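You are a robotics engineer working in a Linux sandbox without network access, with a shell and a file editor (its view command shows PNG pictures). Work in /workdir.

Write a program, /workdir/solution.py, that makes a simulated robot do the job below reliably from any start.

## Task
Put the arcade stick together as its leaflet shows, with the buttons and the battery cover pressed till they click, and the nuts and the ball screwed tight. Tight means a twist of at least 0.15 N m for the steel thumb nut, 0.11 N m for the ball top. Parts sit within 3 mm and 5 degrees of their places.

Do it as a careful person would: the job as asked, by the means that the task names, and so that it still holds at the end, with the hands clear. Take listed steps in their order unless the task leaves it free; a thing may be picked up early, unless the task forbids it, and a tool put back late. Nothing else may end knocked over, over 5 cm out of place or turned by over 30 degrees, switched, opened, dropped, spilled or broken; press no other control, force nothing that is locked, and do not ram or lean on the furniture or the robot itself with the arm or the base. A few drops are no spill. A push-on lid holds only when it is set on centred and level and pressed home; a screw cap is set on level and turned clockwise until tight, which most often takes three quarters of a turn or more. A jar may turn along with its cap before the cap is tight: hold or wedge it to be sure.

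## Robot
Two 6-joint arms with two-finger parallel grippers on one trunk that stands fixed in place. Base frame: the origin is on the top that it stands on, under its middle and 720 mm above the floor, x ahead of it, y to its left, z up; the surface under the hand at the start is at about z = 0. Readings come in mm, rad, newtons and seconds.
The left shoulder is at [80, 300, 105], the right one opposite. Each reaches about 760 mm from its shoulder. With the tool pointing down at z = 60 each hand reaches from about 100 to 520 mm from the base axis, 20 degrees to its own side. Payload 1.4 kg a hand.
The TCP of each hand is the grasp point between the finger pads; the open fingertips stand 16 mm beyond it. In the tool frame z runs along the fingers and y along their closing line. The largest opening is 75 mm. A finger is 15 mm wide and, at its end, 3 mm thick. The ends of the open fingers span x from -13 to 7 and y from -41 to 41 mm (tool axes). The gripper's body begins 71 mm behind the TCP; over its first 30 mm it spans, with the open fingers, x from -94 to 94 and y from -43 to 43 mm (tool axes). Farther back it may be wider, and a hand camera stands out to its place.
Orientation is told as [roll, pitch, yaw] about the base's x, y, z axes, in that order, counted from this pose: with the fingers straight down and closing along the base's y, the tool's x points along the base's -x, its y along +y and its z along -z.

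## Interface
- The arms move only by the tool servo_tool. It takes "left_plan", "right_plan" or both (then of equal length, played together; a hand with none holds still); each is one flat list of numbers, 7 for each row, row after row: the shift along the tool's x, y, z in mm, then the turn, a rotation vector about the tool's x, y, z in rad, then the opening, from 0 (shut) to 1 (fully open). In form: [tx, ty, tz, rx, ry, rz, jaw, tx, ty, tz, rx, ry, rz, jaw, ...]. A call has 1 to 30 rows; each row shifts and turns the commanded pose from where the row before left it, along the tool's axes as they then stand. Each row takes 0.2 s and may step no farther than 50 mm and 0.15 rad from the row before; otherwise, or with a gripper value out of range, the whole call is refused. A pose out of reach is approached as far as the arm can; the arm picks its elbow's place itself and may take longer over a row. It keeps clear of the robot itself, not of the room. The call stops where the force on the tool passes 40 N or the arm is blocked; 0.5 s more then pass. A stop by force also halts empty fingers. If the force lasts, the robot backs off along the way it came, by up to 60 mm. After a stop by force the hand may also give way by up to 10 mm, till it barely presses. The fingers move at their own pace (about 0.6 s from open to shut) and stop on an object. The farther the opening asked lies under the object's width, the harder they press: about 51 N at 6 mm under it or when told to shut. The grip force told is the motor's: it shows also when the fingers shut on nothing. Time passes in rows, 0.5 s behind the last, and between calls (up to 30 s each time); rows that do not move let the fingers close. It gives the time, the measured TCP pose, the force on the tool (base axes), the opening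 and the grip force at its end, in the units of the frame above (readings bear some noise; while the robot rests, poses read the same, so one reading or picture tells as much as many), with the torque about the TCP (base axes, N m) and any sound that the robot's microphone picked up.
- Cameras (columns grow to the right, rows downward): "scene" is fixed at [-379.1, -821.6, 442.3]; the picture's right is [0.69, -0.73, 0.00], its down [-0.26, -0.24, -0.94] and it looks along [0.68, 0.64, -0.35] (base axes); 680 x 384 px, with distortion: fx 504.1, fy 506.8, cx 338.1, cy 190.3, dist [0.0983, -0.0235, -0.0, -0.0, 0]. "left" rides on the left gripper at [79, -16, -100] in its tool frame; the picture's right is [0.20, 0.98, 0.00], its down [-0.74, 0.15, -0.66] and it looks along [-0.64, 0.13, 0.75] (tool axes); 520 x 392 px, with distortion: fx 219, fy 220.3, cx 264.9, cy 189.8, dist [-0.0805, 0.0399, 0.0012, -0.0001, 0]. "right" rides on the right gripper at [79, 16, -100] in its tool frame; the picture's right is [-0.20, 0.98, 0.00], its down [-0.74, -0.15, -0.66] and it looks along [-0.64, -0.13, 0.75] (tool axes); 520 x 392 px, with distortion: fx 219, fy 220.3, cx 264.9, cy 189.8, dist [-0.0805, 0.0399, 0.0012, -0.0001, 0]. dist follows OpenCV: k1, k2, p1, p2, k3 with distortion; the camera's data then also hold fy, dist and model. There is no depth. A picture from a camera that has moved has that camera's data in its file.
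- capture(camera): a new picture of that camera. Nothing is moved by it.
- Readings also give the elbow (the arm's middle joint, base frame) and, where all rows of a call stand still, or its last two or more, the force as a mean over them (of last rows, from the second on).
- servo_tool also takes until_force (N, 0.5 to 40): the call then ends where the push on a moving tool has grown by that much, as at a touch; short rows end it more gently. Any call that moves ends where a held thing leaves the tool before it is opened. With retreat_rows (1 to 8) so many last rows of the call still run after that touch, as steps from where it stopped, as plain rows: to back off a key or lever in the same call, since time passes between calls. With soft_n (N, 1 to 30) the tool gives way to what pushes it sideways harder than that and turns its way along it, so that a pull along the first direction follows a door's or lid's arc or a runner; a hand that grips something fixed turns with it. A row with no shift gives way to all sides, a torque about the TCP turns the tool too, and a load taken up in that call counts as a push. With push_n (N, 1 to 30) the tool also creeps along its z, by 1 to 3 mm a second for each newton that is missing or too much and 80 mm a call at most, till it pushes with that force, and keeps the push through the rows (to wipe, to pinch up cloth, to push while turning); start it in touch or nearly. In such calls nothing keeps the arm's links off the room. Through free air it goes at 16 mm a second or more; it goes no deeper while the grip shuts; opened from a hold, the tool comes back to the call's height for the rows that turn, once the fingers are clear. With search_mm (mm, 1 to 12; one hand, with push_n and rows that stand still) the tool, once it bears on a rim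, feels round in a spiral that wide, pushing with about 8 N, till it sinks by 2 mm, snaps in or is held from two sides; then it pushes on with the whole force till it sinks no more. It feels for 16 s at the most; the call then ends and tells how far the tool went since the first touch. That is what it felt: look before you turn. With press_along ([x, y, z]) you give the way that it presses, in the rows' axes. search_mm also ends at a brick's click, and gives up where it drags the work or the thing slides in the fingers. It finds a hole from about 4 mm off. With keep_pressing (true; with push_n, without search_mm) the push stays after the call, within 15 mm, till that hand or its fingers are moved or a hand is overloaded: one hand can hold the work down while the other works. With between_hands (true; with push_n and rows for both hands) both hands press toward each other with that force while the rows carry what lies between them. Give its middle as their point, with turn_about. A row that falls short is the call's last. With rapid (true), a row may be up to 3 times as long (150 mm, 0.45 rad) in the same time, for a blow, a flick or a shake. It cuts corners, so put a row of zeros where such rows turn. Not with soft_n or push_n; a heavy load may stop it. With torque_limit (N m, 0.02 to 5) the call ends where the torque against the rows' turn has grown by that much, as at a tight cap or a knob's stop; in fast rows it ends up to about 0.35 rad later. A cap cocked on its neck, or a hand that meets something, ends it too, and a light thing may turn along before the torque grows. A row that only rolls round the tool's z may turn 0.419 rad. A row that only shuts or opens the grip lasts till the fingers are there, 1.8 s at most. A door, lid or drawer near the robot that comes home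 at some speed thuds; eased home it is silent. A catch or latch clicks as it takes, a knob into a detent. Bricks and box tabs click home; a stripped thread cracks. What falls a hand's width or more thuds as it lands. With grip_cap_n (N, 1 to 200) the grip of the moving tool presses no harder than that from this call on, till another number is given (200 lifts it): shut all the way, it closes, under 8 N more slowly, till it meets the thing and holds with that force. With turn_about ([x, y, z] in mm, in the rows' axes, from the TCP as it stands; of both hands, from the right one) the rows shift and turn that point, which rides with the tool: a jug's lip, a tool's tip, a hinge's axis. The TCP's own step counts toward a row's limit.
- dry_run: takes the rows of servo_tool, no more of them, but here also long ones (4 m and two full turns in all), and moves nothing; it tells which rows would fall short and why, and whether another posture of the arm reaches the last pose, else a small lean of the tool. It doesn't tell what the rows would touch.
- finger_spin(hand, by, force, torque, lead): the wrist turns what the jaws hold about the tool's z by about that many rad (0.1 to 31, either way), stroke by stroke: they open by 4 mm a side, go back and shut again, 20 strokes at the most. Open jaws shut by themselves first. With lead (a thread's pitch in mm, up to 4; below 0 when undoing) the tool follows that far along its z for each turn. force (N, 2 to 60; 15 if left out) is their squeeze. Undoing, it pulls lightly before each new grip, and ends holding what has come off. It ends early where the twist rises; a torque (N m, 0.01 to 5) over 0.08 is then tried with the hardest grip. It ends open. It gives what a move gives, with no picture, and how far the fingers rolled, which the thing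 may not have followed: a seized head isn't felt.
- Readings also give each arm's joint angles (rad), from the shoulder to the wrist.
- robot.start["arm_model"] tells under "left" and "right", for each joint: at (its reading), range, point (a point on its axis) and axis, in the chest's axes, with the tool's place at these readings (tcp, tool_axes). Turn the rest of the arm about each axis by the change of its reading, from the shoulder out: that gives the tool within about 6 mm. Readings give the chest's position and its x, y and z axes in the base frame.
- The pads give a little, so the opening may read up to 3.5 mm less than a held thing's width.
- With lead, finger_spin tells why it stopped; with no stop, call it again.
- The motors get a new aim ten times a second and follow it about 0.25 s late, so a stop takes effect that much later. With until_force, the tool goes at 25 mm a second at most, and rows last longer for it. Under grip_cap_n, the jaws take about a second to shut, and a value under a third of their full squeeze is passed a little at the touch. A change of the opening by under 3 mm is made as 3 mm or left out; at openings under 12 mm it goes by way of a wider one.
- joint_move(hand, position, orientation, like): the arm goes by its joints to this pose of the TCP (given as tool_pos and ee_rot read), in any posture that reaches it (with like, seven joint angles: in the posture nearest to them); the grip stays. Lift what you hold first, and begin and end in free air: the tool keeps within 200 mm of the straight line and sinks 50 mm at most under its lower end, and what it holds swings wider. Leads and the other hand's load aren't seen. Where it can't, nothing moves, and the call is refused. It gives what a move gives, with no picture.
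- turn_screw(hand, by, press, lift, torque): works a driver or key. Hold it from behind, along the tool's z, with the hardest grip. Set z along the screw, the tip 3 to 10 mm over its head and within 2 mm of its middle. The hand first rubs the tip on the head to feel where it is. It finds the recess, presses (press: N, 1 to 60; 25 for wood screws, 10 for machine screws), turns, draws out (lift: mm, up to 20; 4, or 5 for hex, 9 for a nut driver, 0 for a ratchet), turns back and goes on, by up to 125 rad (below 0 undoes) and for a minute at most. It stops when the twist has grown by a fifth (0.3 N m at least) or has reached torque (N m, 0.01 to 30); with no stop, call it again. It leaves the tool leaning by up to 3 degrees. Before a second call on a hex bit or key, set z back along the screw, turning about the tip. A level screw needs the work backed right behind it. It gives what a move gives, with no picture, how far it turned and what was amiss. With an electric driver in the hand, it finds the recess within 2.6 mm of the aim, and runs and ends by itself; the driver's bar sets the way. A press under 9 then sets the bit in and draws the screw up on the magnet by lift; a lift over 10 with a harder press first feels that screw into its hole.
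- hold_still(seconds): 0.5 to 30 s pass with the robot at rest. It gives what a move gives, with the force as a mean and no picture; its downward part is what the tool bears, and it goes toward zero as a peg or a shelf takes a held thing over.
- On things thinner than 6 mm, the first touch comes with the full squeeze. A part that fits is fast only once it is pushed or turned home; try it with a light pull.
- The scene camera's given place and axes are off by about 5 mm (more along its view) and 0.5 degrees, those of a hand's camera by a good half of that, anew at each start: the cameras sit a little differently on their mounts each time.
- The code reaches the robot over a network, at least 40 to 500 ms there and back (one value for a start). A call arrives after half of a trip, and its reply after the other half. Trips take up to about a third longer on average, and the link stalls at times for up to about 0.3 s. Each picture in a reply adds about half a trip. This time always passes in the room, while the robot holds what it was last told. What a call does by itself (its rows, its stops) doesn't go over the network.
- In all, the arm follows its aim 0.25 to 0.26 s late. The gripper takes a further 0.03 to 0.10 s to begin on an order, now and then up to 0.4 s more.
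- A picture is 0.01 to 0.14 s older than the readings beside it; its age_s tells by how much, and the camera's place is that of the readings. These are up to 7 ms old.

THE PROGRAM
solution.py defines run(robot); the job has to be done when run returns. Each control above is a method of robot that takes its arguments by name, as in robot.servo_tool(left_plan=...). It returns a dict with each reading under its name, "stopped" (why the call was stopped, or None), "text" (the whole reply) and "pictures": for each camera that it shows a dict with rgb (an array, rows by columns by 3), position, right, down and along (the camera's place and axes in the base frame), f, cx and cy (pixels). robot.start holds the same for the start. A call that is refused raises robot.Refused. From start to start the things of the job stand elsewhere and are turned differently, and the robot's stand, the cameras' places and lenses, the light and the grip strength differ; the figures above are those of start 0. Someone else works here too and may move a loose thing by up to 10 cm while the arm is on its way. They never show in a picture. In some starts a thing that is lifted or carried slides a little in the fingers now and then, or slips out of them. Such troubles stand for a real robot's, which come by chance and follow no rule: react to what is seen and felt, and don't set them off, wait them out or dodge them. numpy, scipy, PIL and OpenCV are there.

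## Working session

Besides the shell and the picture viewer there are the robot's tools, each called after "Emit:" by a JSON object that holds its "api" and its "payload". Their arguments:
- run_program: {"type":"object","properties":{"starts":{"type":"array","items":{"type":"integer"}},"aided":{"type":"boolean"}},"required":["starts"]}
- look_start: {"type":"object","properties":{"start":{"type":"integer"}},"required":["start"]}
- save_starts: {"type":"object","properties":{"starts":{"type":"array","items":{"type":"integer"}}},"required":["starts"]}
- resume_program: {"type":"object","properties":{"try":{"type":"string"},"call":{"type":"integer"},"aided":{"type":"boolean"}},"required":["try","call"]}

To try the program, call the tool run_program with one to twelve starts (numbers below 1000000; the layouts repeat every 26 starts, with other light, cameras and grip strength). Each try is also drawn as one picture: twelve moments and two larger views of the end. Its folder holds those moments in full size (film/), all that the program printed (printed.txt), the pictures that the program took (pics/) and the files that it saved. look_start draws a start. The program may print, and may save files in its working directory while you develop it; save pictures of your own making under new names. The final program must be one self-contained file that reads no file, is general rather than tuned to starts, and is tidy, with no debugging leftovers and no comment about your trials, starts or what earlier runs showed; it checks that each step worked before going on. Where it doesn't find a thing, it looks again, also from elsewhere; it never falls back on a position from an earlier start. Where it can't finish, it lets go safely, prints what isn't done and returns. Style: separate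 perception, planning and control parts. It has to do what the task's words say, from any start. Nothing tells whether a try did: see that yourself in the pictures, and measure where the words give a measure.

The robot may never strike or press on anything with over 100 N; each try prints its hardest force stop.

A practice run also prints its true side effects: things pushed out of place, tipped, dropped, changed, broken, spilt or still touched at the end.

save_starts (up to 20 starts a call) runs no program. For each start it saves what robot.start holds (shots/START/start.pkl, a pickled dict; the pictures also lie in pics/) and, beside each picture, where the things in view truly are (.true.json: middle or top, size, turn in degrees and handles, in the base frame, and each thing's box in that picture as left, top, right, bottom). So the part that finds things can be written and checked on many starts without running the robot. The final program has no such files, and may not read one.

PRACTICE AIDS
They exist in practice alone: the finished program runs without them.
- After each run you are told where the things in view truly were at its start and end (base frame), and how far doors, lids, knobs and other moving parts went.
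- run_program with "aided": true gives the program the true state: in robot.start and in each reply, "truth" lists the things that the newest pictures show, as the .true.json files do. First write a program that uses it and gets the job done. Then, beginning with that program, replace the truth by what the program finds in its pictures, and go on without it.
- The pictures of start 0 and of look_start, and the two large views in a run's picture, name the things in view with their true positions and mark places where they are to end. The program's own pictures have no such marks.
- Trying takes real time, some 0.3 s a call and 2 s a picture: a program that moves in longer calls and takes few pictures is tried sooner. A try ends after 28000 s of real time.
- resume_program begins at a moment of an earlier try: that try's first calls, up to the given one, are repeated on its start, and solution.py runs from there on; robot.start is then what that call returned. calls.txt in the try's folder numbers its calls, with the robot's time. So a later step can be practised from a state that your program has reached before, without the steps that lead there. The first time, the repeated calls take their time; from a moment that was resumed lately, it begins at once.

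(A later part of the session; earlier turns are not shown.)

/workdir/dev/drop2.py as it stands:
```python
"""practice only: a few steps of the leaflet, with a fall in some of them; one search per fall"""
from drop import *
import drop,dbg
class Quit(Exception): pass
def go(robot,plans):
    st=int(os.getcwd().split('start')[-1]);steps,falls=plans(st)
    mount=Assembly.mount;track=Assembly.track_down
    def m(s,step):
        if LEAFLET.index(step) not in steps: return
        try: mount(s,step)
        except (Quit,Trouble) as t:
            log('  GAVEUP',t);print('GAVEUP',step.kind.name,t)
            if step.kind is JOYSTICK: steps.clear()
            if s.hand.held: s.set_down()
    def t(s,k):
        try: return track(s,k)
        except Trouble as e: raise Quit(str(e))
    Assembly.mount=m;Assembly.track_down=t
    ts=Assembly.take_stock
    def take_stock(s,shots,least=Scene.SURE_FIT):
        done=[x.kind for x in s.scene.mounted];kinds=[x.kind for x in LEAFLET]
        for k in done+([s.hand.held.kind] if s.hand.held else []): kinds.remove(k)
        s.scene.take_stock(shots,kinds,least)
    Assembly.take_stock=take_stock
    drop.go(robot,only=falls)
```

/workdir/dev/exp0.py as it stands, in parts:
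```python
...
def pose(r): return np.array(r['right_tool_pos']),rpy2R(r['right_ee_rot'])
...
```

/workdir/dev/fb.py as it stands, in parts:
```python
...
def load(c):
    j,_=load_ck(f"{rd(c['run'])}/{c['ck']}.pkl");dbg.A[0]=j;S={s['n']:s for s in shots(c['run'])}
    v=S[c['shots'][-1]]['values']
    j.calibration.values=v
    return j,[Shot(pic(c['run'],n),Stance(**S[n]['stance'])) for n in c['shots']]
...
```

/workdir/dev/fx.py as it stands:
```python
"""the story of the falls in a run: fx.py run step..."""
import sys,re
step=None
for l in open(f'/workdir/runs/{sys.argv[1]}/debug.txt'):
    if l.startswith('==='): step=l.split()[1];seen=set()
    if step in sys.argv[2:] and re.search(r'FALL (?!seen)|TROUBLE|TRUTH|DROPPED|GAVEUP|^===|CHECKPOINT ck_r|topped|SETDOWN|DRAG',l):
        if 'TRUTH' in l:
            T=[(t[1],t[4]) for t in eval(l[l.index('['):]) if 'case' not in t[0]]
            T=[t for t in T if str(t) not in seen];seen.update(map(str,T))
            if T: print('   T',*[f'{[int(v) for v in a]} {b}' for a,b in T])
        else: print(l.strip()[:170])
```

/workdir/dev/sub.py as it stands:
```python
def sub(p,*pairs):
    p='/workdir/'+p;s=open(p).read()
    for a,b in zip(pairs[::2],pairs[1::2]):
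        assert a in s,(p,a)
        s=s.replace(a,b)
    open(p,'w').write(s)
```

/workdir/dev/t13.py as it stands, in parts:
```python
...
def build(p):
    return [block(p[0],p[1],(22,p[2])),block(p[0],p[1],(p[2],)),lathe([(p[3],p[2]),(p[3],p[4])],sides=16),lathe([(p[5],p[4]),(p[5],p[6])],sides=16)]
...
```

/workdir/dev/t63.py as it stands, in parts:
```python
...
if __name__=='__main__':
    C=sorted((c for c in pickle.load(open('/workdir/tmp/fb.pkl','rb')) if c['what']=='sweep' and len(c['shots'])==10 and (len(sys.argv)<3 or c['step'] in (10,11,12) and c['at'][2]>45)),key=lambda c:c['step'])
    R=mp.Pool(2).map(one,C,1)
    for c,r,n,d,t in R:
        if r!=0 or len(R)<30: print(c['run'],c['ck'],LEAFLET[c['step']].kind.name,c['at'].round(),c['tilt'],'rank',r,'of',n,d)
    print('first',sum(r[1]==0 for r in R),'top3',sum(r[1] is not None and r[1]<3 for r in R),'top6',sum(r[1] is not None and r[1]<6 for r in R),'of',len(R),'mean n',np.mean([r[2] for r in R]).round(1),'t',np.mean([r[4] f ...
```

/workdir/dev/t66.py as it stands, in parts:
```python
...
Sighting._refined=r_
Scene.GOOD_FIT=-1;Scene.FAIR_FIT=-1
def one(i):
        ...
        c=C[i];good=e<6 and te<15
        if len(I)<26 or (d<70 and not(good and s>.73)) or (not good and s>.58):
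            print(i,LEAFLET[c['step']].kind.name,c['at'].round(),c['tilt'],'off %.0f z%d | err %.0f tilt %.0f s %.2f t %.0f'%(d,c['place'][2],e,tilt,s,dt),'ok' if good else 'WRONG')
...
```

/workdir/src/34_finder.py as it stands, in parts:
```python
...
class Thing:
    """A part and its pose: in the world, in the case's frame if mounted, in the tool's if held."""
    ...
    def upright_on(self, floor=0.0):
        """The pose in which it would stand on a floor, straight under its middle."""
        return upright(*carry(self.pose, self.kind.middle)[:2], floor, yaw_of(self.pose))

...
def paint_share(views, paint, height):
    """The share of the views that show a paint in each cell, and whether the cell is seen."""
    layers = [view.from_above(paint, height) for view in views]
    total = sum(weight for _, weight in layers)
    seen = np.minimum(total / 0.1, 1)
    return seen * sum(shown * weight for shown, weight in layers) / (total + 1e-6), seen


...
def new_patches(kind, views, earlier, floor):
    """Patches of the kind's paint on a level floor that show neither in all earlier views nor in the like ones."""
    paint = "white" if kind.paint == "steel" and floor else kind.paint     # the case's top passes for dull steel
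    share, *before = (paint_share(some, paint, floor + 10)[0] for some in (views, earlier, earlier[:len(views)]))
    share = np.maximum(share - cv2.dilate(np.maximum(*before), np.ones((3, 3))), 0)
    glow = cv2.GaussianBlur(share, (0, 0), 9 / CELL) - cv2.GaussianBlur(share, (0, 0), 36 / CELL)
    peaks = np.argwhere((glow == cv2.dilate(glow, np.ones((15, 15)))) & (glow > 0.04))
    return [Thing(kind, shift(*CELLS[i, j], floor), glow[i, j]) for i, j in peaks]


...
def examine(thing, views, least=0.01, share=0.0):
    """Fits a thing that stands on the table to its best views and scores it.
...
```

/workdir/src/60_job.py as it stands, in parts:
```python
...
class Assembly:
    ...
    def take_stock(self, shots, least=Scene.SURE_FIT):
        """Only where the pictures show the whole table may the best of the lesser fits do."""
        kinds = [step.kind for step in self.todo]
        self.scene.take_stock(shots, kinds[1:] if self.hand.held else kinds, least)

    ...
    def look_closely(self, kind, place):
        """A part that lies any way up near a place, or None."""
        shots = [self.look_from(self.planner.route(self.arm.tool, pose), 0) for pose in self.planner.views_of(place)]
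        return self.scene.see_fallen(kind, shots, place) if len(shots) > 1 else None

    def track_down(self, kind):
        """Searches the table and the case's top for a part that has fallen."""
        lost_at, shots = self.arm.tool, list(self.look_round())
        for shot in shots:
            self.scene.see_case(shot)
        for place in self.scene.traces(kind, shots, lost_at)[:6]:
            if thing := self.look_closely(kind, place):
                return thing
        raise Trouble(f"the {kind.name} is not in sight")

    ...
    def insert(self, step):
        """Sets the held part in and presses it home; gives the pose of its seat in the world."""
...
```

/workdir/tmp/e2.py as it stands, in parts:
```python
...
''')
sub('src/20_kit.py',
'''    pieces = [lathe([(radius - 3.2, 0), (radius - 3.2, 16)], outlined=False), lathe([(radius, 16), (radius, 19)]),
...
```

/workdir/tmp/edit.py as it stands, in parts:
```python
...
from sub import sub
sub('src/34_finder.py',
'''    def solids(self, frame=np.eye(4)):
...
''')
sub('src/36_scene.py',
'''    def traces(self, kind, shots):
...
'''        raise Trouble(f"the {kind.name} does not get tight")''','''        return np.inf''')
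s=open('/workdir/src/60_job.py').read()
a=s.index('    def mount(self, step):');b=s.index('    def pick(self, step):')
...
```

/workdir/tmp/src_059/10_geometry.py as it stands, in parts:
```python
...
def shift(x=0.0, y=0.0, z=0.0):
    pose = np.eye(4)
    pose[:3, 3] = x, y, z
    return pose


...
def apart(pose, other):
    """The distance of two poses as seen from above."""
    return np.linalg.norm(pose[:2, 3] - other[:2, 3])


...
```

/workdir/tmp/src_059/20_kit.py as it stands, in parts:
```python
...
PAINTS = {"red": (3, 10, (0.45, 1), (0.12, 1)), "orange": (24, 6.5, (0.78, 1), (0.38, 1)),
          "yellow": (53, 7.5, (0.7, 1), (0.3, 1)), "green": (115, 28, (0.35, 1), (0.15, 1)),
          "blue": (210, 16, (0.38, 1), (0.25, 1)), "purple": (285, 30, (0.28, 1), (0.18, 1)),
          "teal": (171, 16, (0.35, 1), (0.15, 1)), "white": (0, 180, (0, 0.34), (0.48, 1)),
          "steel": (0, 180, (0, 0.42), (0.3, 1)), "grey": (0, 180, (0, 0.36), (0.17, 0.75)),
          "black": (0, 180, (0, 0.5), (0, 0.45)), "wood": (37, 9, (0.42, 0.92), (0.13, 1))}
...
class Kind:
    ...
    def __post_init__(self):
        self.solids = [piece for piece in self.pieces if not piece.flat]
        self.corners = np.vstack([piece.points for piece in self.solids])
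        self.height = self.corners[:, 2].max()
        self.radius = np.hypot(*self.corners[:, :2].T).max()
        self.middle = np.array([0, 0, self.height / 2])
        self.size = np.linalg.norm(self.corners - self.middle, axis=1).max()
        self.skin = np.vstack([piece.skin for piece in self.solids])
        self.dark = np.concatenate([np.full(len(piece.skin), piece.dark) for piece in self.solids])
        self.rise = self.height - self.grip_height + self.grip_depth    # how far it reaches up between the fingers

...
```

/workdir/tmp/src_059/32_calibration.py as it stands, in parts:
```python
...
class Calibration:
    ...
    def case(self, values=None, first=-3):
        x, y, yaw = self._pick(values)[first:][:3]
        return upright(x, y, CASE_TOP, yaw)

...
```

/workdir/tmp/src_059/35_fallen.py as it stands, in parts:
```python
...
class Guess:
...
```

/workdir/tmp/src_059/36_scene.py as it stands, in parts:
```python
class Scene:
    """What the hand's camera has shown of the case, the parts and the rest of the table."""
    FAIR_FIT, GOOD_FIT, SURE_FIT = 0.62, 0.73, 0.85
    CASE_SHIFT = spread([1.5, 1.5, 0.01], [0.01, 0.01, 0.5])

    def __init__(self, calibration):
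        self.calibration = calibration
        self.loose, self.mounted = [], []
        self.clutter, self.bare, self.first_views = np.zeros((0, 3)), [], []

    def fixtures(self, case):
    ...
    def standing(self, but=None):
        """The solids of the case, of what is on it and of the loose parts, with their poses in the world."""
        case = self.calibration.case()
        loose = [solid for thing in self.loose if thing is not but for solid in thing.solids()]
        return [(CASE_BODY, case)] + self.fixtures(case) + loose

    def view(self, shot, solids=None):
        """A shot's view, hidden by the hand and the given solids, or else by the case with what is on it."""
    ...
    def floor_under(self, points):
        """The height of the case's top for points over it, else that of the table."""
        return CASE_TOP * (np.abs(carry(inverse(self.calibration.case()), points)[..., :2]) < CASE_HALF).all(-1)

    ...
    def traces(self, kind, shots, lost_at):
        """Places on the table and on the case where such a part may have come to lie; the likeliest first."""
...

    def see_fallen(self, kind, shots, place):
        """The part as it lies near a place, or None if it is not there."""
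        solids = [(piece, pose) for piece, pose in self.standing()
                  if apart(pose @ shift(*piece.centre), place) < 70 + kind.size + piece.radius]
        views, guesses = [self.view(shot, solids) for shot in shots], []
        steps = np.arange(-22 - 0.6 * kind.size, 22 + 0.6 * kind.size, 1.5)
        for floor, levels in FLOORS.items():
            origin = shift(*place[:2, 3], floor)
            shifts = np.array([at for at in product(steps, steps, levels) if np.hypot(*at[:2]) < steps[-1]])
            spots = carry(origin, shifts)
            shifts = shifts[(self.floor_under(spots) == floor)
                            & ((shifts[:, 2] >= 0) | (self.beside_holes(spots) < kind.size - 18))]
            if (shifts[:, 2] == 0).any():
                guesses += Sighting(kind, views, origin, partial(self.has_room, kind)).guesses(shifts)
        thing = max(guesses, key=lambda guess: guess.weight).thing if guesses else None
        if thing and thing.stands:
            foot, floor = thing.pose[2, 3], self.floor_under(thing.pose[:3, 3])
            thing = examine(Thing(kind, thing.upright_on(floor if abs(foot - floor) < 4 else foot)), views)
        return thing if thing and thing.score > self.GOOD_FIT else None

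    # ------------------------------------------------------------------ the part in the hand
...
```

View /workdir/tmp/m.png

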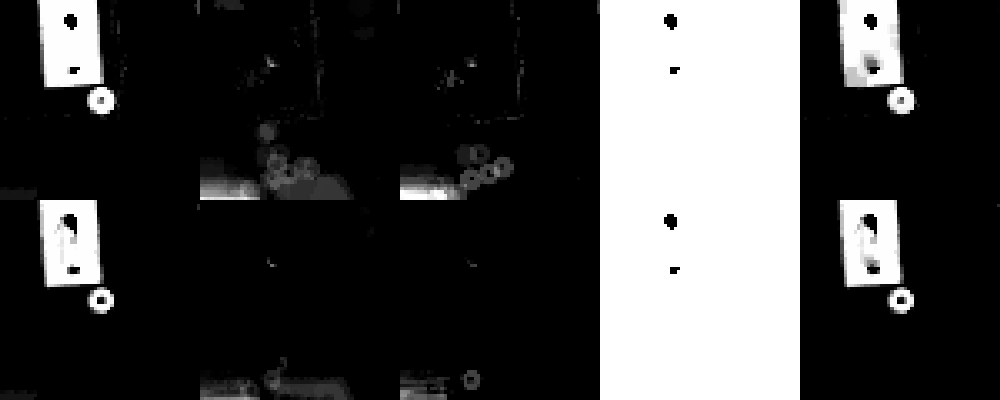

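```bash
cd /workdir; export OMP_NUM_THREADS=1; python - <<'E'
import sys; sys.path.insert(0,'dev')
from sub import sub
sub('src/34_finder.py','''    paint = "white" if kind.paint == "steel" and floor else kind.paint     # the case's top passes for dull steel
    share, *before = (paint_share(some, paint, floor + 10)[0] for some in (views, earlier, earlier[:len(views)]))
''','''    level = floor + min(10.0, kind.height / 2)
    share, *before = (paint_share(some, kind.paint, level)[0] for some in (views, earlier, earlier[:len(views)]))
''')
sub('src/36_scene.py','''    def see_fallen(self, kind, shots, place):
        """The part as it lies near a place, or None if it is not there."""
        solids = [(piece, pose) for piece, pose in self.standing()
                  if apart(pose @ shift(*piece.centre), place) < 70 + kind.size + piece.radius]
        views, guesses = [self.view(shot, solids) for shot in shots], []
        steps = np.arange(-22 - 0.6 * kind.size, 22 + 0.6 * kind.size, 1.5)
''','''    def _best_guess(self, kind, views, place):
        """The likeliest way for a part to lie near a place, on the table or on the case."""
        steps, guesses = np.arange(-22 - 0.6 * kind.size, 22 + 0.6 * kind.size, 1.5), []
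''','''        thing = max(guesses, key=lambda guess: guess.weight).thing if guesses else None
        if thing and thing.stands:
            foot, floor = thing.pose[2, 3], self.floor_under(thing.pose[:3, 3])
            thing = examine(Thing(kind, thing.upright_on(floor if abs(foot - floor) < 4 else foot)), views)
        return thing if thing and thing.score > self.GOOD_FIT else None
''','''        return max(guesses, key=lambda guess: guess.weight, default=Guess(0.0, 0.0, Thing(kind, place, 0.0))).thing

    def see_fallen(self, kind, shots, place):
        """The part as it lies near a place, or None if it is not there.

        On the case it has to fit better than on the table, as the rings and holes can pass for parts."""
        solids = [(piece, pose) for piece, pose in self.standing()
                  if apart(pose @ shift(*piece.centre), place) < 70 + kind.size + piece.radius]
        views = [self.view(shot, solids) for shot in shots]
        thing = self._best_guess(kind, views, place)
        if 0.4 < thing.score < self.SURE_FIT and apart(thing.upright_on(), place) > 20:
            thing = max(thing, self._best_guess(kind, views, thing.upright_on()), key=lambda thing: thing.score)
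        foot, floor = thing.pose[2, 3], self.floor_under(thing.upright_on()[:3, 3])
        if thing.stands and thing.score:
            level = examine(Thing(kind, thing.upright_on(floor if abs(foot - floor) < 4 else foot)), views)
            thing = thing if thing.score > max(self.SURE_FIT, level.score + 0.1 if level else 0) else level
        return thing if thing and thing.score > (self.GOOD_FIT if floor or thing.stands else self.FAIR_FIT) else None
''')
sub('src/60_job.py','''        for place in self.scene.traces(kind, shots, lost_at)[:6]:''','''        for place in self.scene.traces(kind, shots, lost_at)[:6] + [lost_at]:''',
'''        return self.scene.see_fallen(kind, shots, place) if len(shots) > 1 else None
''','''        self.scene.take_stock(shots, [], Scene.SURE_FIT)
        return self.scene.see_fallen(kind, shots, place) if len(shots) > 1 else None
''')
sub('dev/t63.py',"c['step'] in (10,11,12) and c['at'][2]>45","c['step'] in (1,11,12,14)","or len(R)<30","")
E
cd dev; time python t63.py - x; python - <<'E'
import pickle
from fb import *
C=sorted((c for c in pickle.load(open('/workdir/tmp/fb.pkl','rb')) if c['what']=='near'),key=lambda c:(max('057',c['run'][:3]),c['step']))
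D=[np.linalg.norm(c['place'][:2]-c['at'][:2]) for c in C]
N=[i for i,d in enumerate(D) if d>=70 and C[i]['place'][2]==0];print(len(C),len(N),[(i,C[i]['step']) for i in N])
E
```

```text
041_start13 ck_r1 battery cover [ 117. -253.   20.] 113 rank 2 of 7 [ -9. -28. -20.]
045_start108 ck_r3 thumb nut [304.  14.  11.] 90 rank 1 of 3 [  5.   8. -11.]
045_start128 ck_r8 dust washer [342. -56.  87.] 33 rank None of 3 230.0
059_start152 ck_r5 dust washer [499. 156.   6.] 0 rank None of 0 999.0
first 24 top3 26 top6 26 of 28 mean n 2.9 t 2.4
303 35 [(32, 2), (33, 2), (34, 2), (37, 2), (60, 3), (61, 3), (106, 10), (113, 10), (128, 10), (129, 10), (130, 10), (131, 10), (136, 11), (163, 14), (164, 14), (165, 14), (166, 14), (167, 14), (168, 14), (173, 14), (175, 14), (176, 14), (178, 14), (195, 2), (196, 2), (219, 10), (220, 10), (226, 11), (266, 10), (267, 10), (268, 10), (277, 10), (282, 10), (287, 11), (288, 11)]
real	0m37.401s
user	1m11.803s
sys	0m0.858s
```

```bash
cd /workdir/dev; export OMP_NUM_THREADS=1; sed -i 's/if len(I)<26 or/if len(I)<46 or/' t66.py; time python t66.py - 264 273 106 128 219 266 277 248 249 32 33 34 37 60 61 136 163 164 165 166 167 168 173 175 176 178 195 196 226 287 288
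```

```text
264 joystick unit [ 352. -126.   75.] 78 off 53 z46 | err 1 tilt 78 s 0.80 t 106 ok
273 joystick unit [ 252. -119.   77.] 8 off 5 z46 | err 1 tilt 7 s 0.91 t 66 ok
106 joystick unit [ 276. -119.   75.] 78 off 91 z0 | err 45 tilt 167 s 0.36 t 63 WRONG
128 joystick unit [ 420. -181.   38.] 0 off 250 z0 | err 254 tilt 155 s 0.28 t 36 WRONG
219 joystick unit [ 299. -189.   66.] 117 off 201 z0 | err 283 tilt 77 s 0.45 t 70 WRONG
266 joystick unit [ 352. -126.   75.] 78 off 122 z0 | err 187 tilt 96 s 0.49 t 105 WRONG
277 joystick unit [ 252. -119.   77.] 8 off 340 z0 | err 324 tilt 176 s 0.46 t 69 WRONG
248 red button [ 405. -203.   17.] 118 off 11 z0 | err 3 tilt 102 s 0.60 t 5 WRONG
249 red button [ 339. -297.   16.] 80 off 6 z0 | err 2 tilt 79 s 0.73 t 10 ok
32 white button [ 330. -416.   14.] 0 off 585 z0 | err 565 tilt 56 s 0.50 t 9 WRONG
33 white button [ 330. -416.   14.] 0 off 490 z0 | err 474 tilt 44 s 0.32 t 5 WRONG
34 white button [ 330. -416.   14.] 0 off 77 z0 | err 50 tilt 105 s 0.00 t 3 WRONG
37 white button [ 312. -287.   54.] 40 off 386 z0 | err 358 tilt 86 s 0.35 t 5 WRONG
60 white button [ 369. -560.   14.] 80 off 379 z0 | err 395 tilt 43 s 0.44 t 10 WRONG
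61 white button [ 369. -560.   14.] 80 off 336 z0 | err 312 tilt 74 s 0.35 t 5 WRONG
136 thumb nut [ 249. -274.   11.] 90 off 457 z0 | err 435 tilt 122 s 0.58 t 11 WRONG
163 dust washer [231. -12.   6.] 180 off 240 z0 | err 256 tilt 110 s 0.54 t 13 WRONG
164 dust washer [231. -12.   6.] 180 off 175 z0 | err 164 tilt 105 s 0.53 t 7 WRONG
165 dust washer [231. -12.   6.] 180 off 236 z0 | err 216 tilt 119 s 0.42 t 13 WRONG
166 dust washer [231. -12.   6.] 180 off 229 z0 | err 219 tilt 121 s 0.40 t 7 WRONG
167 dust washer [231. -12.   6.] 180 off 135 z0 | err 143 tilt 0 s 0.17 t 9 WRONG
168 dust washer [231. -12.   6.] 180 off 93 z0 | err 112 tilt 0 s 0.15 t 9 WRONG
173 dust washer [342. -56.  87.] 33 off 429 z0 | err 402 tilt 17 s 0.32 t 5 WRONG
175 dust washer [342. -56.  87.] 33 off 204 z0 | err 188 tilt 124 s 0.32 t 7 WRONG
176 dust washer [342. -56.  87.] 33 off 416 z0 | err 434 tilt 89 s 0.37 t 5 WRONG
178 dust washer [342. -56.  87.] 33 off 420 z0 | err 406 tilt 93 s 0.39 t 6 WRONG
195 white button [ 449. -391.   14.] 80 off 570 z0 | err 563 tilt 74 s 0.50 t 5 WRONG
196 white button [ 449. -391.   14.] 80 off 556 z0 | err 537 tilt 41 s 0.54 t 10 WRONG
226 thumb nut [397.  81.  11.] 90 off 276 z0 | err 249 tilt 80 s 0.67 t 10 WRONG
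287 thumb nut [369. -89.  51.] 0 off 199 z0 | err 199 tilt 83 s 0.67 t 10 WRONG
288 thumb nut [369. -89.  51.] 0 off 177 z0 | err 194 tilt 93 s 0.56 t 5 WRONG
0.62 right 3 wrong 2; 0.66 right 3 wrong 2; 0.7 right 3 wrong 0; 0.73 right 2 wrong 0; of 31 t 22.5
real	5m52.653s
user	11m28.149s
sys	0m0.786s
```

```bash
cd /workdir; export OMP_NUM_THREADS=1; python - <<'E'
import sys; sys.path.insert(0,'dev')
from sub import sub
sub('src/36_scene.py','''        On the case it has to fit better than on the table, as the rings and holes can pass for parts."""''',
'''        A poor fit does for a coloured part on the table; elsewhere rings, holes and print can pass for parts."""''',
'''        return thing if thing and thing.score > (self.GOOD_FIT if floor or thing.stands else self.FAIR_FIT) else None
''','''        least = self.POOR_FIT if thing and kind.coloured and not (floor or thing.stands) else self.GOOD_FIT
        return thing if thing and thing.score > least else None
''','FAIR_FIT, GOOD_FIT, SURE_FIT = 0.62, 0.73, 0.85','POOR_FIT, FAIR_FIT, GOOD_FIT, SURE_FIT = 0.55, 0.62, 0.73, 0.85')
sub('src/20_kit.py','''        self.solids = [piece for piece in self.pieces if not piece.flat]
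        self.corners''','''        self.coloured = PAINTS[self.paint][1] < 180
        self.solids = [piece for piece in self.pieces if not piece.flat]
        self.corners''')
sub('dev/t66.py','Scene.GOOD_FIT=-1;','Scene.GOOD_FIT=Scene.POOR_FIT=-1;')
E
cat src/*.py > tmp/build.py; awk 'length>120{print FILENAME": "FNR": "length}' src/*.py; python - <<'E'
import ast,re,collections
src=open('/workdir/tmp/build.py').read();t=ast.parse(src)
names=collections.Counter(re.findall(r'[A-Za-z_]\w*',src))
defs=set()
for n in ast.walk(t):
    if isinstance(n,(ast.FunctionDef,ast.ClassDef)): defs.add(n.name)
    elif isinstance(n,ast.Name) and isinstance(n.ctx,ast.Store): defs.add(n.id)
    elif isinstance(n,ast.Attribute) and isinstance(n.ctx,ast.Store): defs.add(n.attr)
    elif isinstance(n,ast.alias): defs.add(n.asname or n.name)
    elif isinstance(n,ast.arg): defs.add(n.arg)
print([d for d in defs if names[d]<2])
for f in ast.walk(t):
    if isinstance(f,ast.FunctionDef):
        st={n.id for n in ast.walk(f) if isinstance(n,ast.Name) and isinstance(n.ctx,ast.Store)}|{a.arg for a in f.args.args}
        ld={n.id for n in ast.walk(f) if isinstance(n,ast.Name) and isinstance(n.ctx,ast.Load)}
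        u=st-ld-{'_','self'}
        if u: print(f.name,u)
E
sed -n '/def _best_guess/,/the part in the hand/p' src/36_scene.py; python -m pyflakes tmp/build.py 2>&1 | head; python --version
```

```text
['__post_init__']
    def _best_guess(self, kind, views, place):
        """The likeliest way for a part to lie near a place, on the table or on the case."""
        steps, guesses = np.arange(-22 - 0.6 * kind.size, 22 + 0.6 * kind.size, 1.5), []
        for floor, levels in FLOORS.items():
            origin = shift(*place[:2, 3], floor)
            shifts = np.array([at for at in product(steps, steps, levels) if np.hypot(*at[:2]) < steps[-1]])
            spots = carry(origin, shifts)
            shifts = shifts[(self.floor_under(spots) == floor)
                            & ((shifts[:, 2] >= 0) | (self.beside_holes(spots) < kind.size - 18))]
            if (shifts[:, 2] == 0).any():
                guesses += Sighting(kind, views, origin, partial(self.has_room, kind)).guesses(shifts)
        return max(guesses, key=lambda guess: guess.weight, default=Guess(0.0, 0.0, Thing(kind, place, 0.0))).thing

    def see_fallen(self, kind, shots, place):
        """The part as it lies near a place, or None if it is not there.

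        A poor fit does for a coloured part on the table; elsewhere rings, holes and print can pass for parts."""
        solids = [(piece, pose) for piece, pose in self.standing()
                  if apart(pose @ shift(*piece.centre), place) < 70 + kind.size + piece.radius]
        views = [self.view(shot, solids) for shot in shots]
        thing = self._best_guess(kind, views, place)
        if 0.4 < thing.score < self.SURE_FIT and apart(thing.upright_on(), place) > 20:
            thing = max(thing, self._best_guess(kind, views, thing.upright_on()), key=lambda thing: thing.score)
        foot, floor = thing.pose[2, 3], self.floor_under(thing.upright_on()[:3, 3])
        if thing.stands and thing.score:
            level = examine(Thing(kind, thing.upright_on(floor if abs(foot - floor) < 4 else foot)), views)
            thing = thing if thing.score > max(self.SURE_FIT, level.score + 0.1 if level else 0) else level
        least = self.POOR_FIT if thing and kind.coloured and not (floor or thing.stands) else self.GOOD_FIT
        return thing if thing and thing.score > least else None

    # ------------------------------------------------------------------ the part in the hand
python3.13: No module named pyflakes
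Python 3.13.15
```

```bash
cd /workdir; export OMP_NUM_THREADS=1; python - <<'E'
import sys; sys.path.insert(0,'dev')
from sub import sub
sub('src/36_scene.py','''            level = examine(Thing(kind, thing.upright_on(floor if abs(foot - floor) < 4 else foot)), views)
            thing = thing if thing.score > max(self.SURE_FIT, level.score + 0.1 if level else 0) else level
        least = self.POOR_FIT if thing and kind.coloured and not (floor or thing.stands) else self.GOOD_FIT
        return thing if thing and thing.score > least else None
''','''            level = Thing(kind, thing.upright_on(floor if abs(foot - floor) < 4 else foot), 0.0)
            level = examine(level, views) or level
            thing = thing if thing.score > max(self.SURE_FIT, level.score + 0.1) else level
        least = self.POOR_FIT if kind.coloured and not (floor or thing.stands) else self.GOOD_FIT
        return thing if thing.score > least else None
''')
E
cd dev; python t66.py - 248 249 55 31; cd ..; cat > solution.py <<'E'
import sys
sys.path.insert(0,'/workdir/dev')
import drop2
def plans(st):
    return [({0,1,2,4,7,10},[1,2,4,7,10]),({5,6,8,9,10},[6,8,9,10]),({10,11,12,13,14,15},[10,11,12,13,14,15])][st%3]
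def run(robot): drop2.go(robot,plans)
E
rm -rf tmp/src_060; cp -r src tmp/src_060
```

```text
248 red button [ 405. -203.   17.] 118 off 11 z0 | err 3 tilt 102 s 0.60 t 5 WRONG
249 red button [ 339. -297.   16.] 80 off 6 z0 | err 2 tilt 79 s 0.73 t 9 ok
55 white button [ 355. -322.   46.] 0 off 3 z46 | err 2 tilt 0 s 0.97 t 6 ok
31 battery cover [ 298. -344.   53.] 0 off 20 z46 | err 0 tilt 0 s 0.96 t 20 ok
0.62 right 3 wrong 0; 0.66 right 3 wrong 0; 0.7 right 3 wrong 0; 0.73 right 2 wrong 0; of 4 t 10.4
```

Emit:
{"api": "run_program", "payload": {"starts": [146,149,150,151,154,155], "aided": true}}

```text
start 146: the program ran to its end; ended at 2536 s after 1930 calls; force stops 0; side effects: none; picture: runs/060_start146/film.png
truly, at the start (base frame, mm): arcade stick case middle [305.0, -206.0, 32.0], turned -85.0 degrees; joystick unit middle [492.0, -185.0, 38.0], turned -1.0 degrees; shaft sleeve middle [319.0, -4.0, 17.0], turned -101.0 degrees; dust washer middle [212.0, -14.0, 6.0], turned -102.0 degrees; battery pack middle [147.0, -399.0, 17.0], turned -71.0 degrees; battery cover middle [263.0, -411.0, 7.0], turned -69.0 degrees; white arcade button middle [474.0, -509.0, 14.0], turned -94.0 degrees; white arcade button middle [367.0, -526.0, 14.0], turned -72.0 degrees; red arcade button middle [331.0, -393.0, 14.0], turned -82.0 degrees; yellow arcade button middle [389.0, -457.0, 14.0], turned -86.0 degrees; green arcade button middle [401.0, -390.0, 14.0], turned -108.0 degrees; blue arcade button middle [308.0, -485.0, 14.0], turned -85.0 degrees; orange arcade button middle [456.0, -282.0, 14.0], turned -81.0 degrees; purple arcade button middle [477.0, -427.0, 14.0], turned -54.0 degrees; steel thumb nut middle [282.0,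 42.0, 5.0], turned -67.0 degrees; steel thumb nut middle [468.0, -91.0, 5.0], turned -113.0 degrees
truly, at the end (base frame, mm): arcade stick case middle [305.0, -206.0, 32.0], turned -85.0 degrees; joystick unit middle [291.0, -120.0, 62.0], turned 95.0 degrees; shaft sleeve middle [290.0, -120.0, 71.0], turned -124.0 degrees; dust washer middle [290.0, -121.0, 60.0], turned -88.0 degrees; battery pack middle [147.0, -399.0, 17.0], turned -71.0 degrees; battery cover middle [263.0, -411.0, 7.0], turned -69.0 degrees; white arcade button middle [474.0, -509.0, 14.0], turned -94.0 degrees; white arcade button middle [367.0, -526.0, 14.0], turned -72.0 degrees; red arcade button middle [331.0, -393.0, 14.0], turned -82.0 degrees; yellow arcade button middle [389.0, -457.0, 14.0], turned -86.0 degrees; green arcade button middle [401.0, -390.0, 14.0], turned -108.0 degrees; blue arcade button middle [308.0, -485.0, 14.0], turned -85.0 degrees; orange arcade button middle [456.0, -282.0, 14.0], turned -81.0 degrees; purple arcade button middle [477.0, -427.0, 14.0], turned -54.0 degrees; steel thumb nut middle [246.0, -122.0, 58.0], turned -132.0 degrees; steel thumb nut middle [334.0, -115.0, 58.0], turned -16.0 degrees
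Trying again: practice: 10 joystick unit slipped.
Trying again: practice: 11 thumb nut slipped.
Trying again: practice: 12 thumb nut slipped.
Trying again: practice: 13 shaft sleeve slipped.
Trying again: practice: 14 dust washer slipped.
Trying again: practice: 15 ball top slipped.
Trying again: the ball top does not go in.
Trying again: the ball top does not go in.
Trying again: the ball top does not go in.
Trying again: the ball top does not go in.
Trying again: the ball top does not go in.
GAVEUP the ball top could not be set in
GAVEUP ball top the ball top could not be set in
The arcade stick is put together.
clock 2535.9 calls 1930

start 149: the program ran to its end; ended at 4180 s after 2372 calls; force stops 0; side effects: none; picture: runs/060_start149/film.png
truly, at the start (base frame, mm): arcade stick case middle [263.0, -205.0, 32.0], turned -88.0 degrees; joystick unit middle [409.0, -262.0, 38.0], turned 0.0 degrees; shaft sleeve middle [393.0, -91.0, 17.0], turned -122.0 degrees; dust washer middle [141.0, -18.0, 6.0], turned -73.0 degrees; battery pack middle [122.0, -472.0, 17.0], turned -124.0 degrees; battery cover middle [216.0, -413.0, 7.0], turned -118.0 degrees; white arcade button middle [216.0, -491.0, 14.0], turned -59.0 degrees; white arcade button middle [361.0, -507.0, 14.0], turned -88.0 degrees; red arcade button middle [286.0, -390.0, 14.0], turned -55.0 degrees; yellow arcade button middle [351.0, -442.0, 14.0], turned -89.0 degrees; green arcade button middle [352.0, -378.0, 14.0], turned -87.0 degrees; blue arcade button middle [297.0, -459.0, 14.0], turned -77.0 degrees; orange arcade button middle [437.0, -361.0, 14.0], turned -98.0 degrees; purple arcade button middle [458.0, -468.0, 14.0], turned -106.0 degrees; steel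 thumb nut middle [211.0, 37.0, 5.0], turned -102.0 degrees; steel thumb nut middle [363.0, 47.0, 5.0], turned -91.0 degrees
truly, at the end (base frame, mm): arcade stick case middle [263.0, -205.0, 32.0], turned -88.0 degrees; joystick unit middle [251.0, -116.0, 62.0], turned 92.0 degrees; shaft sleeve middle [252.0, -116.0, 71.0], turned 99.0 degrees; dust washer middle [416.0, -452.0, 6.0], turned -100.0 degrees; battery pack middle [122.0, -472.0, 17.0], turned -124.0 degrees; battery cover middle [216.0, -413.0, 7.0], turned -118.0 degrees; white arcade button middle [216.0, -491.0, 14.0], turned -59.0 degrees; white arcade button middle [361.0, -507.0, 14.0], turned -88.0 degrees; red arcade button middle [286.0, -390.0, 14.0], turned -55.0 degrees; yellow arcade button middle [351.0, -442.0, 14.0], turned -89.0 degrees; green arcade button middle [352.0, -378.0, 14.0], turned -87.0 degrees; blue arcade button middle [297.0, -459.0, 14.0], turned -77.0 degrees; orange arcade button middle [442.0, -362.0, 14.0], turned -103.0 degrees; purple arcade button middle [458.0, -468.0, 14.0], turned -106.0 degrees; steel thumb nut middle [208.0, -118.0, 58.0], turned 133.0 degrees; steel thumb nut middle [296.0, -116.0, 58.0], turned -164.0 degrees
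Trying again: practice: 10 joystick unit slipped.
Trying again: practice: 11 thumb nut slipped.
Trying again: practice: 12 thumb nut slipped.
Trying again: practice: 13 shaft sleeve slipped.
Trying again: practice: 14 dust washer slipped.
Trying again: the dust washer could not be stood up.
Trying again: no dust washer stands on the table.
Trying again: the dust washer slipped out of the fingers.
Trying again: the dust washer could not be stood up.
Trying again: no dust washer stands on the table.
GAVEUP the dust washer could not be set in
GAVEUP dust washer the dust washer could not be set in
Trying again: practice: 15 ball top slipped.
The arcade stick is put together.
clock 4180.0 calls 2372

start 150: the program ran to its end; ended at 1248 s after 838 calls; force stops 0; side effects: none; picture: runs/060_start150/film.png
truly, at the start (base frame, mm): arcade stick case middle [243.0, -205.0, 32.0], turned -92.0 degrees; joystick unit middle [389.0, -185.0, 38.0], turned -10.0 degrees; shaft sleeve middle [311.0, -10.0, 17.0], turned -79.0 degrees; battery pack middle [133.0, -448.0, 17.0], turned -78.0 degrees; battery cover middle [215.0, -429.0, 7.0], turned -90.0 degrees; white arcade button middle [298.0, -517.0, 14.0], turned -70.0 degrees; white arcade button middle [399.0, -525.0, 14.0], turned -73.0 degrees; red arcade button middle [293.0, -393.0, 14.0], turned -103.0 degrees; yellow arcade button middle [409.0, -333.0, 14.0], turned -56.0 degrees; green arcade button middle [357.0, -401.0, 14.0], turned -99.0 degrees; blue arcade button middle [344.0, -461.0, 14.0], turned -68.0 degrees; orange arcade button middle [428.0, -399.0, 14.0], turned -94.0 degrees; purple arcade button middle [413.0, -455.0, 14.0], turned -90.0 degrees; steel thumb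 nut middle [413.0, -11.0, 5.0], turned -122.0 degrees; ball top middle [413.0, -75.0, 16.0], turned -117.0 degrees; cover plate middle [408.0, 350.0, 7.0], turned -90.0 degrees
truly, at the end (base frame, mm): arcade stick case middle [243.0, -205.0, 32.0], turned -92.0 degrees; joystick unit middle [236.0, -116.0, 62.0], turned 88.0 degrees; shaft sleeve middle [311.0, -10.0, 17.0], turned -79.0 degrees; battery cover middle [302.0, -193.0, 53.0], turned 89.0 degrees; white arcade button middle [304.0, -269.0, 45.0], turned -85.0 degrees; white arcade button middle [399.0, -525.0, 14.0], turned -73.0 degrees; red arcade button middle [293.0, -393.0, 14.0], turned -103.0 degrees; yellow arcade button middle [424.0, -334.0, 14.0], turned -52.0 degrees; green arcade button middle [248.0, -306.0, 45.0], turned -90.0 degrees; blue arcade button middle [344.0, -461.0, 14.0], turned -68.0 degrees; orange arcade button middle [428.0, -399.0, 14.0], turned -94.0 degrees; purple arcade button middle [194.0, -300.0, 45.0], turned -99.0 degrees; steel thumb nut middle [413.0, -11.0, 5.0], turned -122.0 degrees; ball top middle [413.0, -75.0, 16.0], turned -117.0 degrees; cover plate middle [408.0, 350.0, 7.0], turned -90.0 degrees; switchboard base middle [303.0, 350.0, 37.0], turned -90.0 degrees
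Trying again: practice: 1 battery cover slipped.
Trying again: practice: 2 white button slipped.
Trying again: practice: 4 green button slipped.
Trying again: the arm was stopped (out of reach).
Trying again: practice: 7 purple button slipped.
Trying again: practice: 10 joystick unit slipped.
The arcade stick is put together.
clock 1247.9 calls 838

start 151: the program ran to its end; ended at 874 s after 567 calls; force stops 0; side effects: none; picture: runs/060_start151/film.png
truly, at the start (base frame, mm): arcade stick case middle [252.0, -199.0, 32.0], turned -86.0 degrees; joystick unit middle [430.0, -118.0, 38.0], turned 2.0 degrees; shaft sleeve middle [255.0, -27.0, 17.0], turned -111.0 degrees; dust washer middle [175.0, -11.0, 6.0], turned -74.0 degrees; battery pack middle [96.0, -468.0, 17.0], turned -63.0 degrees; battery cover middle [224.0, -397.0, 7.0], turned -99.0 degrees; white arcade button middle [281.0, -472.0, 14.0], turned -89.0 degrees; white arcade button middle [344.0, -535.0, 14.0], turned -92.0 degrees; red arcade button middle [283.0, -391.0, 14.0], turned -90.0 degrees; yellow arcade button middle [344.0, -461.0, 14.0], turned -98.0 degrees; green arcade button middle [415.0, -323.0, 14.0], turned -58.0 degrees; blue arcade button middle [352.0, -389.0, 14.0], turned -91.0 degrees; orange arcade button middle [408.0, -392.0, 14.0], turned -94.0 degrees; purple arcade button middle [452.0, -490.0, 14.0], turned -77.0 degrees; steel thumb nut middle [240.0, 63.0, 5.0], turned -85.0 degrees; steel thumb nut middle [319.0, 86.0, 5.0], turned -64.0 degrees
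truly, at the end (base frame, mm): arcade stick case middle [252.0, -199.0, 32.0], turned -86.0 degrees; joystick unit middle [238.0, -112.0, 62.0], turned 93.0 degrees; shaft sleeve middle [255.0, -27.0, 17.0], turned -111.0 degrees; dust washer middle [175.0, -11.0, 6.0], turned -74.0 degrees; battery pack middle [96.0, -468.0, 17.0], turned -63.0 degrees; battery cover middle [224.0, -397.0, 7.0], turned -99.0 degrees; white arcade button middle [281.0, -472.0, 14.0], turned -89.0 degrees; white arcade button middle [344.0, -535.0, 14.0], turned -92.0 degrees; red arcade button middle [255.0, -203.0, 45.0], turned 113.0 degrees; yellow arcade button middle [266.0, -250.0, 45.0], turned -48.0 degrees; green arcade button middle [415.0, -323.0, 14.0], turned -58.0 degrees; blue arcade button middle [201.0, -203.0, 45.0], turned -59.0 degrees; orange arcade button middle [212.0, -250.0, 45.0], turned -130.0 degrees; purple arcade button middle [452.0, -490.0, 14.0], turned -77.0 degrees; steel thumb nut middle [240.0, 63.0, 5.0], turned -85.0 degrees; steel thumb nut middle [319.0, 86.0, 5.0], turned -64.0 degrees
Trying again: practice: 6 red button slipped.
Trying again: practice: 8 orange button slipped.
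Trying again: practice: 9 blue button slipped.
Trying again: practice: 10 joystick unit slipped.
The arcade stick is put together.
clock 874.4 calls 567

start 154: the program ran to its end; ended at 1036 s after 614 calls; force stops 0; side effects: none; picture: runs/060_start154/film.png
truly, at the start (base frame, mm): arcade stick case middle [336.0, -145.0, 32.0], turned -93.0 degrees; joystick unit middle [481.0, -113.0, 38.0], turned 0.0 degrees; shaft sleeve middle [494.0, 6.0, 17.0], turned -106.0 degrees; dust washer middle [198.0, 10.0, 6.0], turned -64.0 degrees; battery pack middle [191.0, -464.0, 17.0], turned -101.0 degrees; battery cover middle [274.0, -386.0, 7.0], turned -86.0 degrees; white arcade button middle [278.0, -479.0, 14.0], turned -79.0 degrees; white arcade button middle [330.0, -490.0, 14.0], turned -91.0 degrees; red arcade button middle [343.0, -335.0, 14.0], turned -95.0 degrees; yellow arcade button middle [402.0, -397.0, 14.0], turned -82.0 degrees; green arcade button middle [473.0, -232.0, 14.0], turned -120.0 degrees; blue arcade button middle [329.0, -406.0, 14.0], turned -91.0 degrees; orange arcade button middle [482.0, -323.0, 14.0], turned -64.0 degrees; purple arcade button middle [500.0, -407.0, 14.0], turned -94.0 degrees; steel thumb nut middle [221.0, 107.0, 5.0], turned -68.0 degrees; ball top middle [449.0, 67.0, 16.0], turned -60.0 degrees
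truly, at the end (base frame, mm): arcade stick case middle [336.0, -145.0, 32.0], turned -93.0 degrees; joystick unit middle [334.0, -57.0, 62.0], turned 87.0 degrees; shaft sleeve middle [494.0, 6.0, 17.0], turned -106.0 degrees; dust washer middle [198.0, 10.0, 6.0], turned -64.0 degrees; battery pack middle [191.0, -464.0, 17.0], turned -101.0 degrees; battery cover middle [273.0, -386.0, 7.0], turned -86.0 degrees; white arcade button middle [278.0, -479.0, 14.0], turned -79.0 degrees; white arcade button middle [330.0, -490.0, 14.0], turned -91.0 degrees; red arcade button middle [338.0, -149.0, 45.0], turned -79.0 degrees; yellow arcade button middle [344.0, -197.0, 45.0], turned -54.0 degrees; green arcade button middle [473.0, -232.0, 14.0], turned -120.0 degrees; blue arcade button middle [285.0, -142.0, 45.0], turned 127.0 degrees; orange arcade button middle [290.0, -190.0, 45.0], turned -43.0 degrees; purple arcade button middle [500.0, -407.0, 14.0], turned -94.0 degrees; steel thumb nut middle [221.0, 107.0, 5.0], turned -68.0 degrees; ball top middle [449.0, 67.0, 16.0], turned -60.0 degrees
Trying again: practice: 6 red button slipped.
Trying again: practice: 8 orange button slipped.
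Trying again: practice: 9 blue button slipped.
Trying again: practice: 10 joystick unit slipped.
The arcade stick is put together.
clock 1036.2 calls 614

start 155: the program ran to its end; ended at 2253 s after 1772 calls; force stops 0; side effects: none; picture: runs/060_start155/film.png
truly, at the start (base frame, mm): arcade stick case middle [267.0, -204.0, 32.0], turned -93.0 degrees; joystick unit middle [428.0, -206.0, 38.0], turned 1.0 degrees; shaft sleeve middle [273.0, -14.0, 17.0], turned -89.0 degrees; dust washer middle [211.0, 2.0, 6.0], turned -104.0 degrees; battery pack middle [227.0, -509.0, 17.0], turned -80.0 degrees; battery cover middle [219.0, -393.0, 7.0], turned -77.0 degrees; white arcade button middle [294.0, -521.0, 14.0], turned -81.0 degrees; white arcade button middle [346.0, -530.0, 14.0], turned -89.0 degrees; red arcade button middle [291.0, -389.0, 14.0], turned -100.0 degrees; yellow arcade button middle [334.0, -463.0, 14.0], turned -90.0 degrees; green arcade button middle [356.0, -390.0, 14.0], turned -91.0 degrees; blue arcade button middle [280.0, -452.0, 14.0], turned -87.0 degrees; orange arcade button middle [444.0, -376.0, 14.0], turned -82.0 degrees; purple arcade button middle [430.0, -433.0, 14.0], turned -89.0 degrees; steel thumb nut middle [255.0, 71.0, 5.0], turned -128.0 degrees; steel thumb nut middle [448.0, 43.0, 5.0], turned -63.0 degrees
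truly, at the end (base frame, mm): arcade stick case middle [266.0, -204.0, 32.0], turned -93.0 degrees; joystick unit middle [263.0, -116.0, 62.0], turned -94.0 degrees; shaft sleeve middle [262.0, -116.0, 71.0], turned -132.0 degrees; dust washer middle [262.0, -117.0, 60.0], turned -130.0 degrees; battery pack middle [227.0, -509.0, 17.0], turned -80.0 degrees; battery cover middle [219.0, -393.0, 7.0], turned -77.0 degrees; white arcade button middle [294.0, -521.0, 14.0], turned -81.0 degrees; white arcade button middle [346.0, -530.0, 14.0], turned -89.0 degrees; red arcade button middle [291.0, -389.0, 14.0], turned -100.0 degrees; yellow arcade button middle [334.0, -463.0, 14.0], turned -90.0 degrees; green arcade button middle [356.0, -390.0, 14.0], turned -91.0 degrees; blue arcade button middle [280.0, -452.0, 14.0], turned -87.0 degrees; orange arcade button middle [444.0, -376.0, 14.0], turned -82.0 degrees; purple arcade button middle [430.0, -433.0, 14.0], turned -89.0 degrees; steel thumb nut middle [218.0, -114.0, 58.0], turned 132.0 degrees; steel thumb nut middle [306.0, -118.0, 58.0], turned -172.0 degrees
Trying again: practice: 10 joystick unit slipped.
Trying again: practice: 11 thumb nut slipped.
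Trying again: practice: 12 thumb nut slipped.
Trying again: practice: 13 shaft sleeve slipped.
Trying again: practice: 14 dust washer slipped.
Trying again: practice: 15 ball top slipped.
Trying again: the ball top does not go in.
Trying again: the ball top does not go in.
Trying again: the ball top does not go in.
Trying again: the ball top does not go in.
Trying again: the ball top does not go in.
GAVEUP the ball top could not be set in
GAVEUP ball top the ball top could not be set in
The arcade stick is put together.
clock 2252.6 calls 1772
```

```bash
cd /workdir; python dev/fx.py 060_start146 15 | cut -c1-200 | head -30; python dev/fx.py 060_start155 15 | cut -c1-200 | head -24;  python dev/fx.py 060_start149 15 | cut -c1-200 | head -20; python dev/fx.py 060_start149 14 | cut -c1-200 | head -42
```

```text
=== 15 ball top t 1526.3
DROPPED row 29 of 30 [ 299.7 -113.8  144.8] yaw 158.5 tilt 166.7
TROUBLE practice: 15 ball top slipped
CHECKPOINT ck_r6 call 1004
FALL traces [[480, 124, 0]] 1
FALL near [480. 124.   0.] views 4 -> [472.3 115.4  16. ] tilt 0 s 0.78 #1046
FALL RECOVERED ball top
FALL put [289.8  46.4  16.2] tilt 1 s 1.00
SETDOWN [289.8  46.4   0. ] yaw 0.2 tilt 0.0
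TROUBLE the ball top does not go in
FALL put [287.8  -9.3  18.1] tilt 0 s 1.00
SETDOWN [287.8  -9.3   0. ] yaw -0.0 tilt 0.0
TROUBLE the ball top does not go in
TROUBLE the ball top does not go in
FALL put [287.6 -10.2  17.8] tilt 0 s 1.00
SETDOWN [287.6 -10.2   0. ] yaw -0.2 tilt 0.0
TROUBLE the ball top does not go in
TROUBLE the ball top does not go in
TROUBLE the ball top could not be set in
GAVEUP the ball top could not be set in
GAVEUP the ball top could not be set in
FALL put [287.8 -10.4  16.6] tilt 0 s 1.00
SETDOWN [287.8 -10.4   0. ] yaw -0.1 tilt 0.0
=== 15 ball top t 1387.5
DROPPED row 6 of 8 [ 324.6 -104.   150.6] yaw 12.8 tilt 177.9
TROUBLE practice: 15 ball top slipped
   T [381, -103, 17] 113
CHECKPOINT ck_r6 call 926
FALL traces [[378, -101, 0]] 1
FALL near [ 378. -101.    0.] views 4 -> [ 370.3 -103.8   16. ] tilt 0 s 0.77 #972
FALL RECOVERED ball top
TROUBLE the ball top does not go in
FALL put [262.8 -14.4  18.1] tilt 0 s 1.00
   T [280, -15, 17] 113
SETDOWN [262.8 -14.4   0. ] yaw 45.1 tilt 0.0
TROUBLE the ball top does not go in
TROUBLE the ball top does not go in
FALL put [270.2 -17.9  17.8] tilt 0 s 1.00
   T [282, -15, 17] 113
SETDOWN [270.2 -17.9   0. ] yaw 44.9 tilt 0.0
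TROUBLE the ball top does not go in
TROUBLE the ball top does not go in
TROUBLE the ball top could not be set in
GAVEUP the ball top could not be set in
GAVEUP the ball top could not be set in
FALL put [270.2 -17.2  17.8] tilt 0 s 1.00
   T [281, -15, 17] 113
=== 15 ball top t 3871.7
DROPPED row 10 of 12 [286.2 -92.3 153.1] yaw 0.6 tilt 178.6
TROUBLE practice: 15 ball top slipped
   T [329, -75, 62] 0
CHECKPOINT ck_r8 call 2217
FALL traces [[318, -71, 46], [339, -44, 0]] 2
FALL near [318. -71.  46.] views 4 -> [317.9 -70.1  62. ] tilt 0 s 0.95 #2260
FALL RECOVERED ball top
#2351 t4151 n32 tcp [ 243.4 -110.4  109.9] y39 F [0.3 0.3 1. ] Mz -0.15 w 32.7 g 21.7 {'torque_limit': 0.12} ['stopped in row 18 (right hand): the torque grew by the amou
=== 14 dust washer t 2219.2
DROPPED row 12 of 14 [ 243.2 -112.8  146.7] yaw 65.2 tilt 179.4
TROUBLE practice: 14 dust washer slipped
   T [287, -8, 6] 180
CHECKPOINT ck_r5 call 1292
FALL traces [[285, 7, 0]] 1
FALL near [285.   7.   0.] views 4 -> [276.5  -3.4   5.9] tilt 177 s 0.92 #1336
FALL waist lean 40 rel 143 roll -60 open 55
FALL put [311.1  13.7  19.1] tilt 102 s 1.00
   T [337, -2, 6] 180
FALL near [311.  14.   0.] views 4 -> [326.7   3.3   5.9] tilt 178 s 0.92 #1379
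FALL again [326.7   3.3   5.9] tilt 178 s 0.92
FALL waist lean 40 rel 142 roll -75 open 55
FALL put [263.3  37.4  19.2] tilt 102 s 1.00
   T [306, 16, 6] 180
FALL near [263.  37.   0.] views 4 -> [295.7  20.6   5.7] tilt 178 s 0.96 #1424
FALL again [295.7  20.6   5.7] tilt 178 s 0.96
FALL waist lean 40 rel 142 roll -29 open 55
FALL put [263.9  64.7  18.8] tilt 102 s 1.00
   T [288, 50, 6] 180
FALL near [264.  65.   0.] views 4 -> [277.2  54.2   5.7] tilt 178 s 0.94 #1459
FALL again [277.2  54.2   5.7] tilt 178 s 0.94
FALL waist lean 40 rel 142 roll -54 open 55
FALL put [336.3  -8.1  19.1] tilt 102 s 1.00
   T [358, -40, 6] 180
FALL near [336.  -8.   0.] views 4 -> [347.4 -34.9   5.9] tilt 178 s 0.93 #1498
FALL again [347.4 -34.9   5.9] tilt 178 s 0.93
FALL waist lean 40 rel 142 roll 91 open 55
FALL put [337.2  15.1  18. ] tilt 101 s 1.00
   T [324, 30, 6] 180
FALL near [337.  15.   0.] views 4 -> [313.4  35.3   5.7] tilt 178 s 0.92 #1537
FALL again [313.4  35.3   5.7] tilt 178 s 0.92
FALL waist lean 40 rel 142 roll -23 open 55
FALL put [263.2  41.3  19.5] tilt 100 s 1.00
   T [294, 21, 6] 180
FALL near [263.  41.   0.] views 4 -> [282.4  26.2   5.8] tilt 178 s 0.94 #1582
FALL again [282.4  26.2   5.8] tilt 178 s 0.94
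TROUBLE the dust washer could not be stood up
TROUBLE no dust washer stands on the table
CHECKPOINT ck_r6 call 1621
FALL traces [[291, 37, 0], [303, -56, 0]] 2
FALL near [291.  37.   0.] views 4 -> [282.3  26.8   6.2] tilt 178 s 0.95 #1664
```

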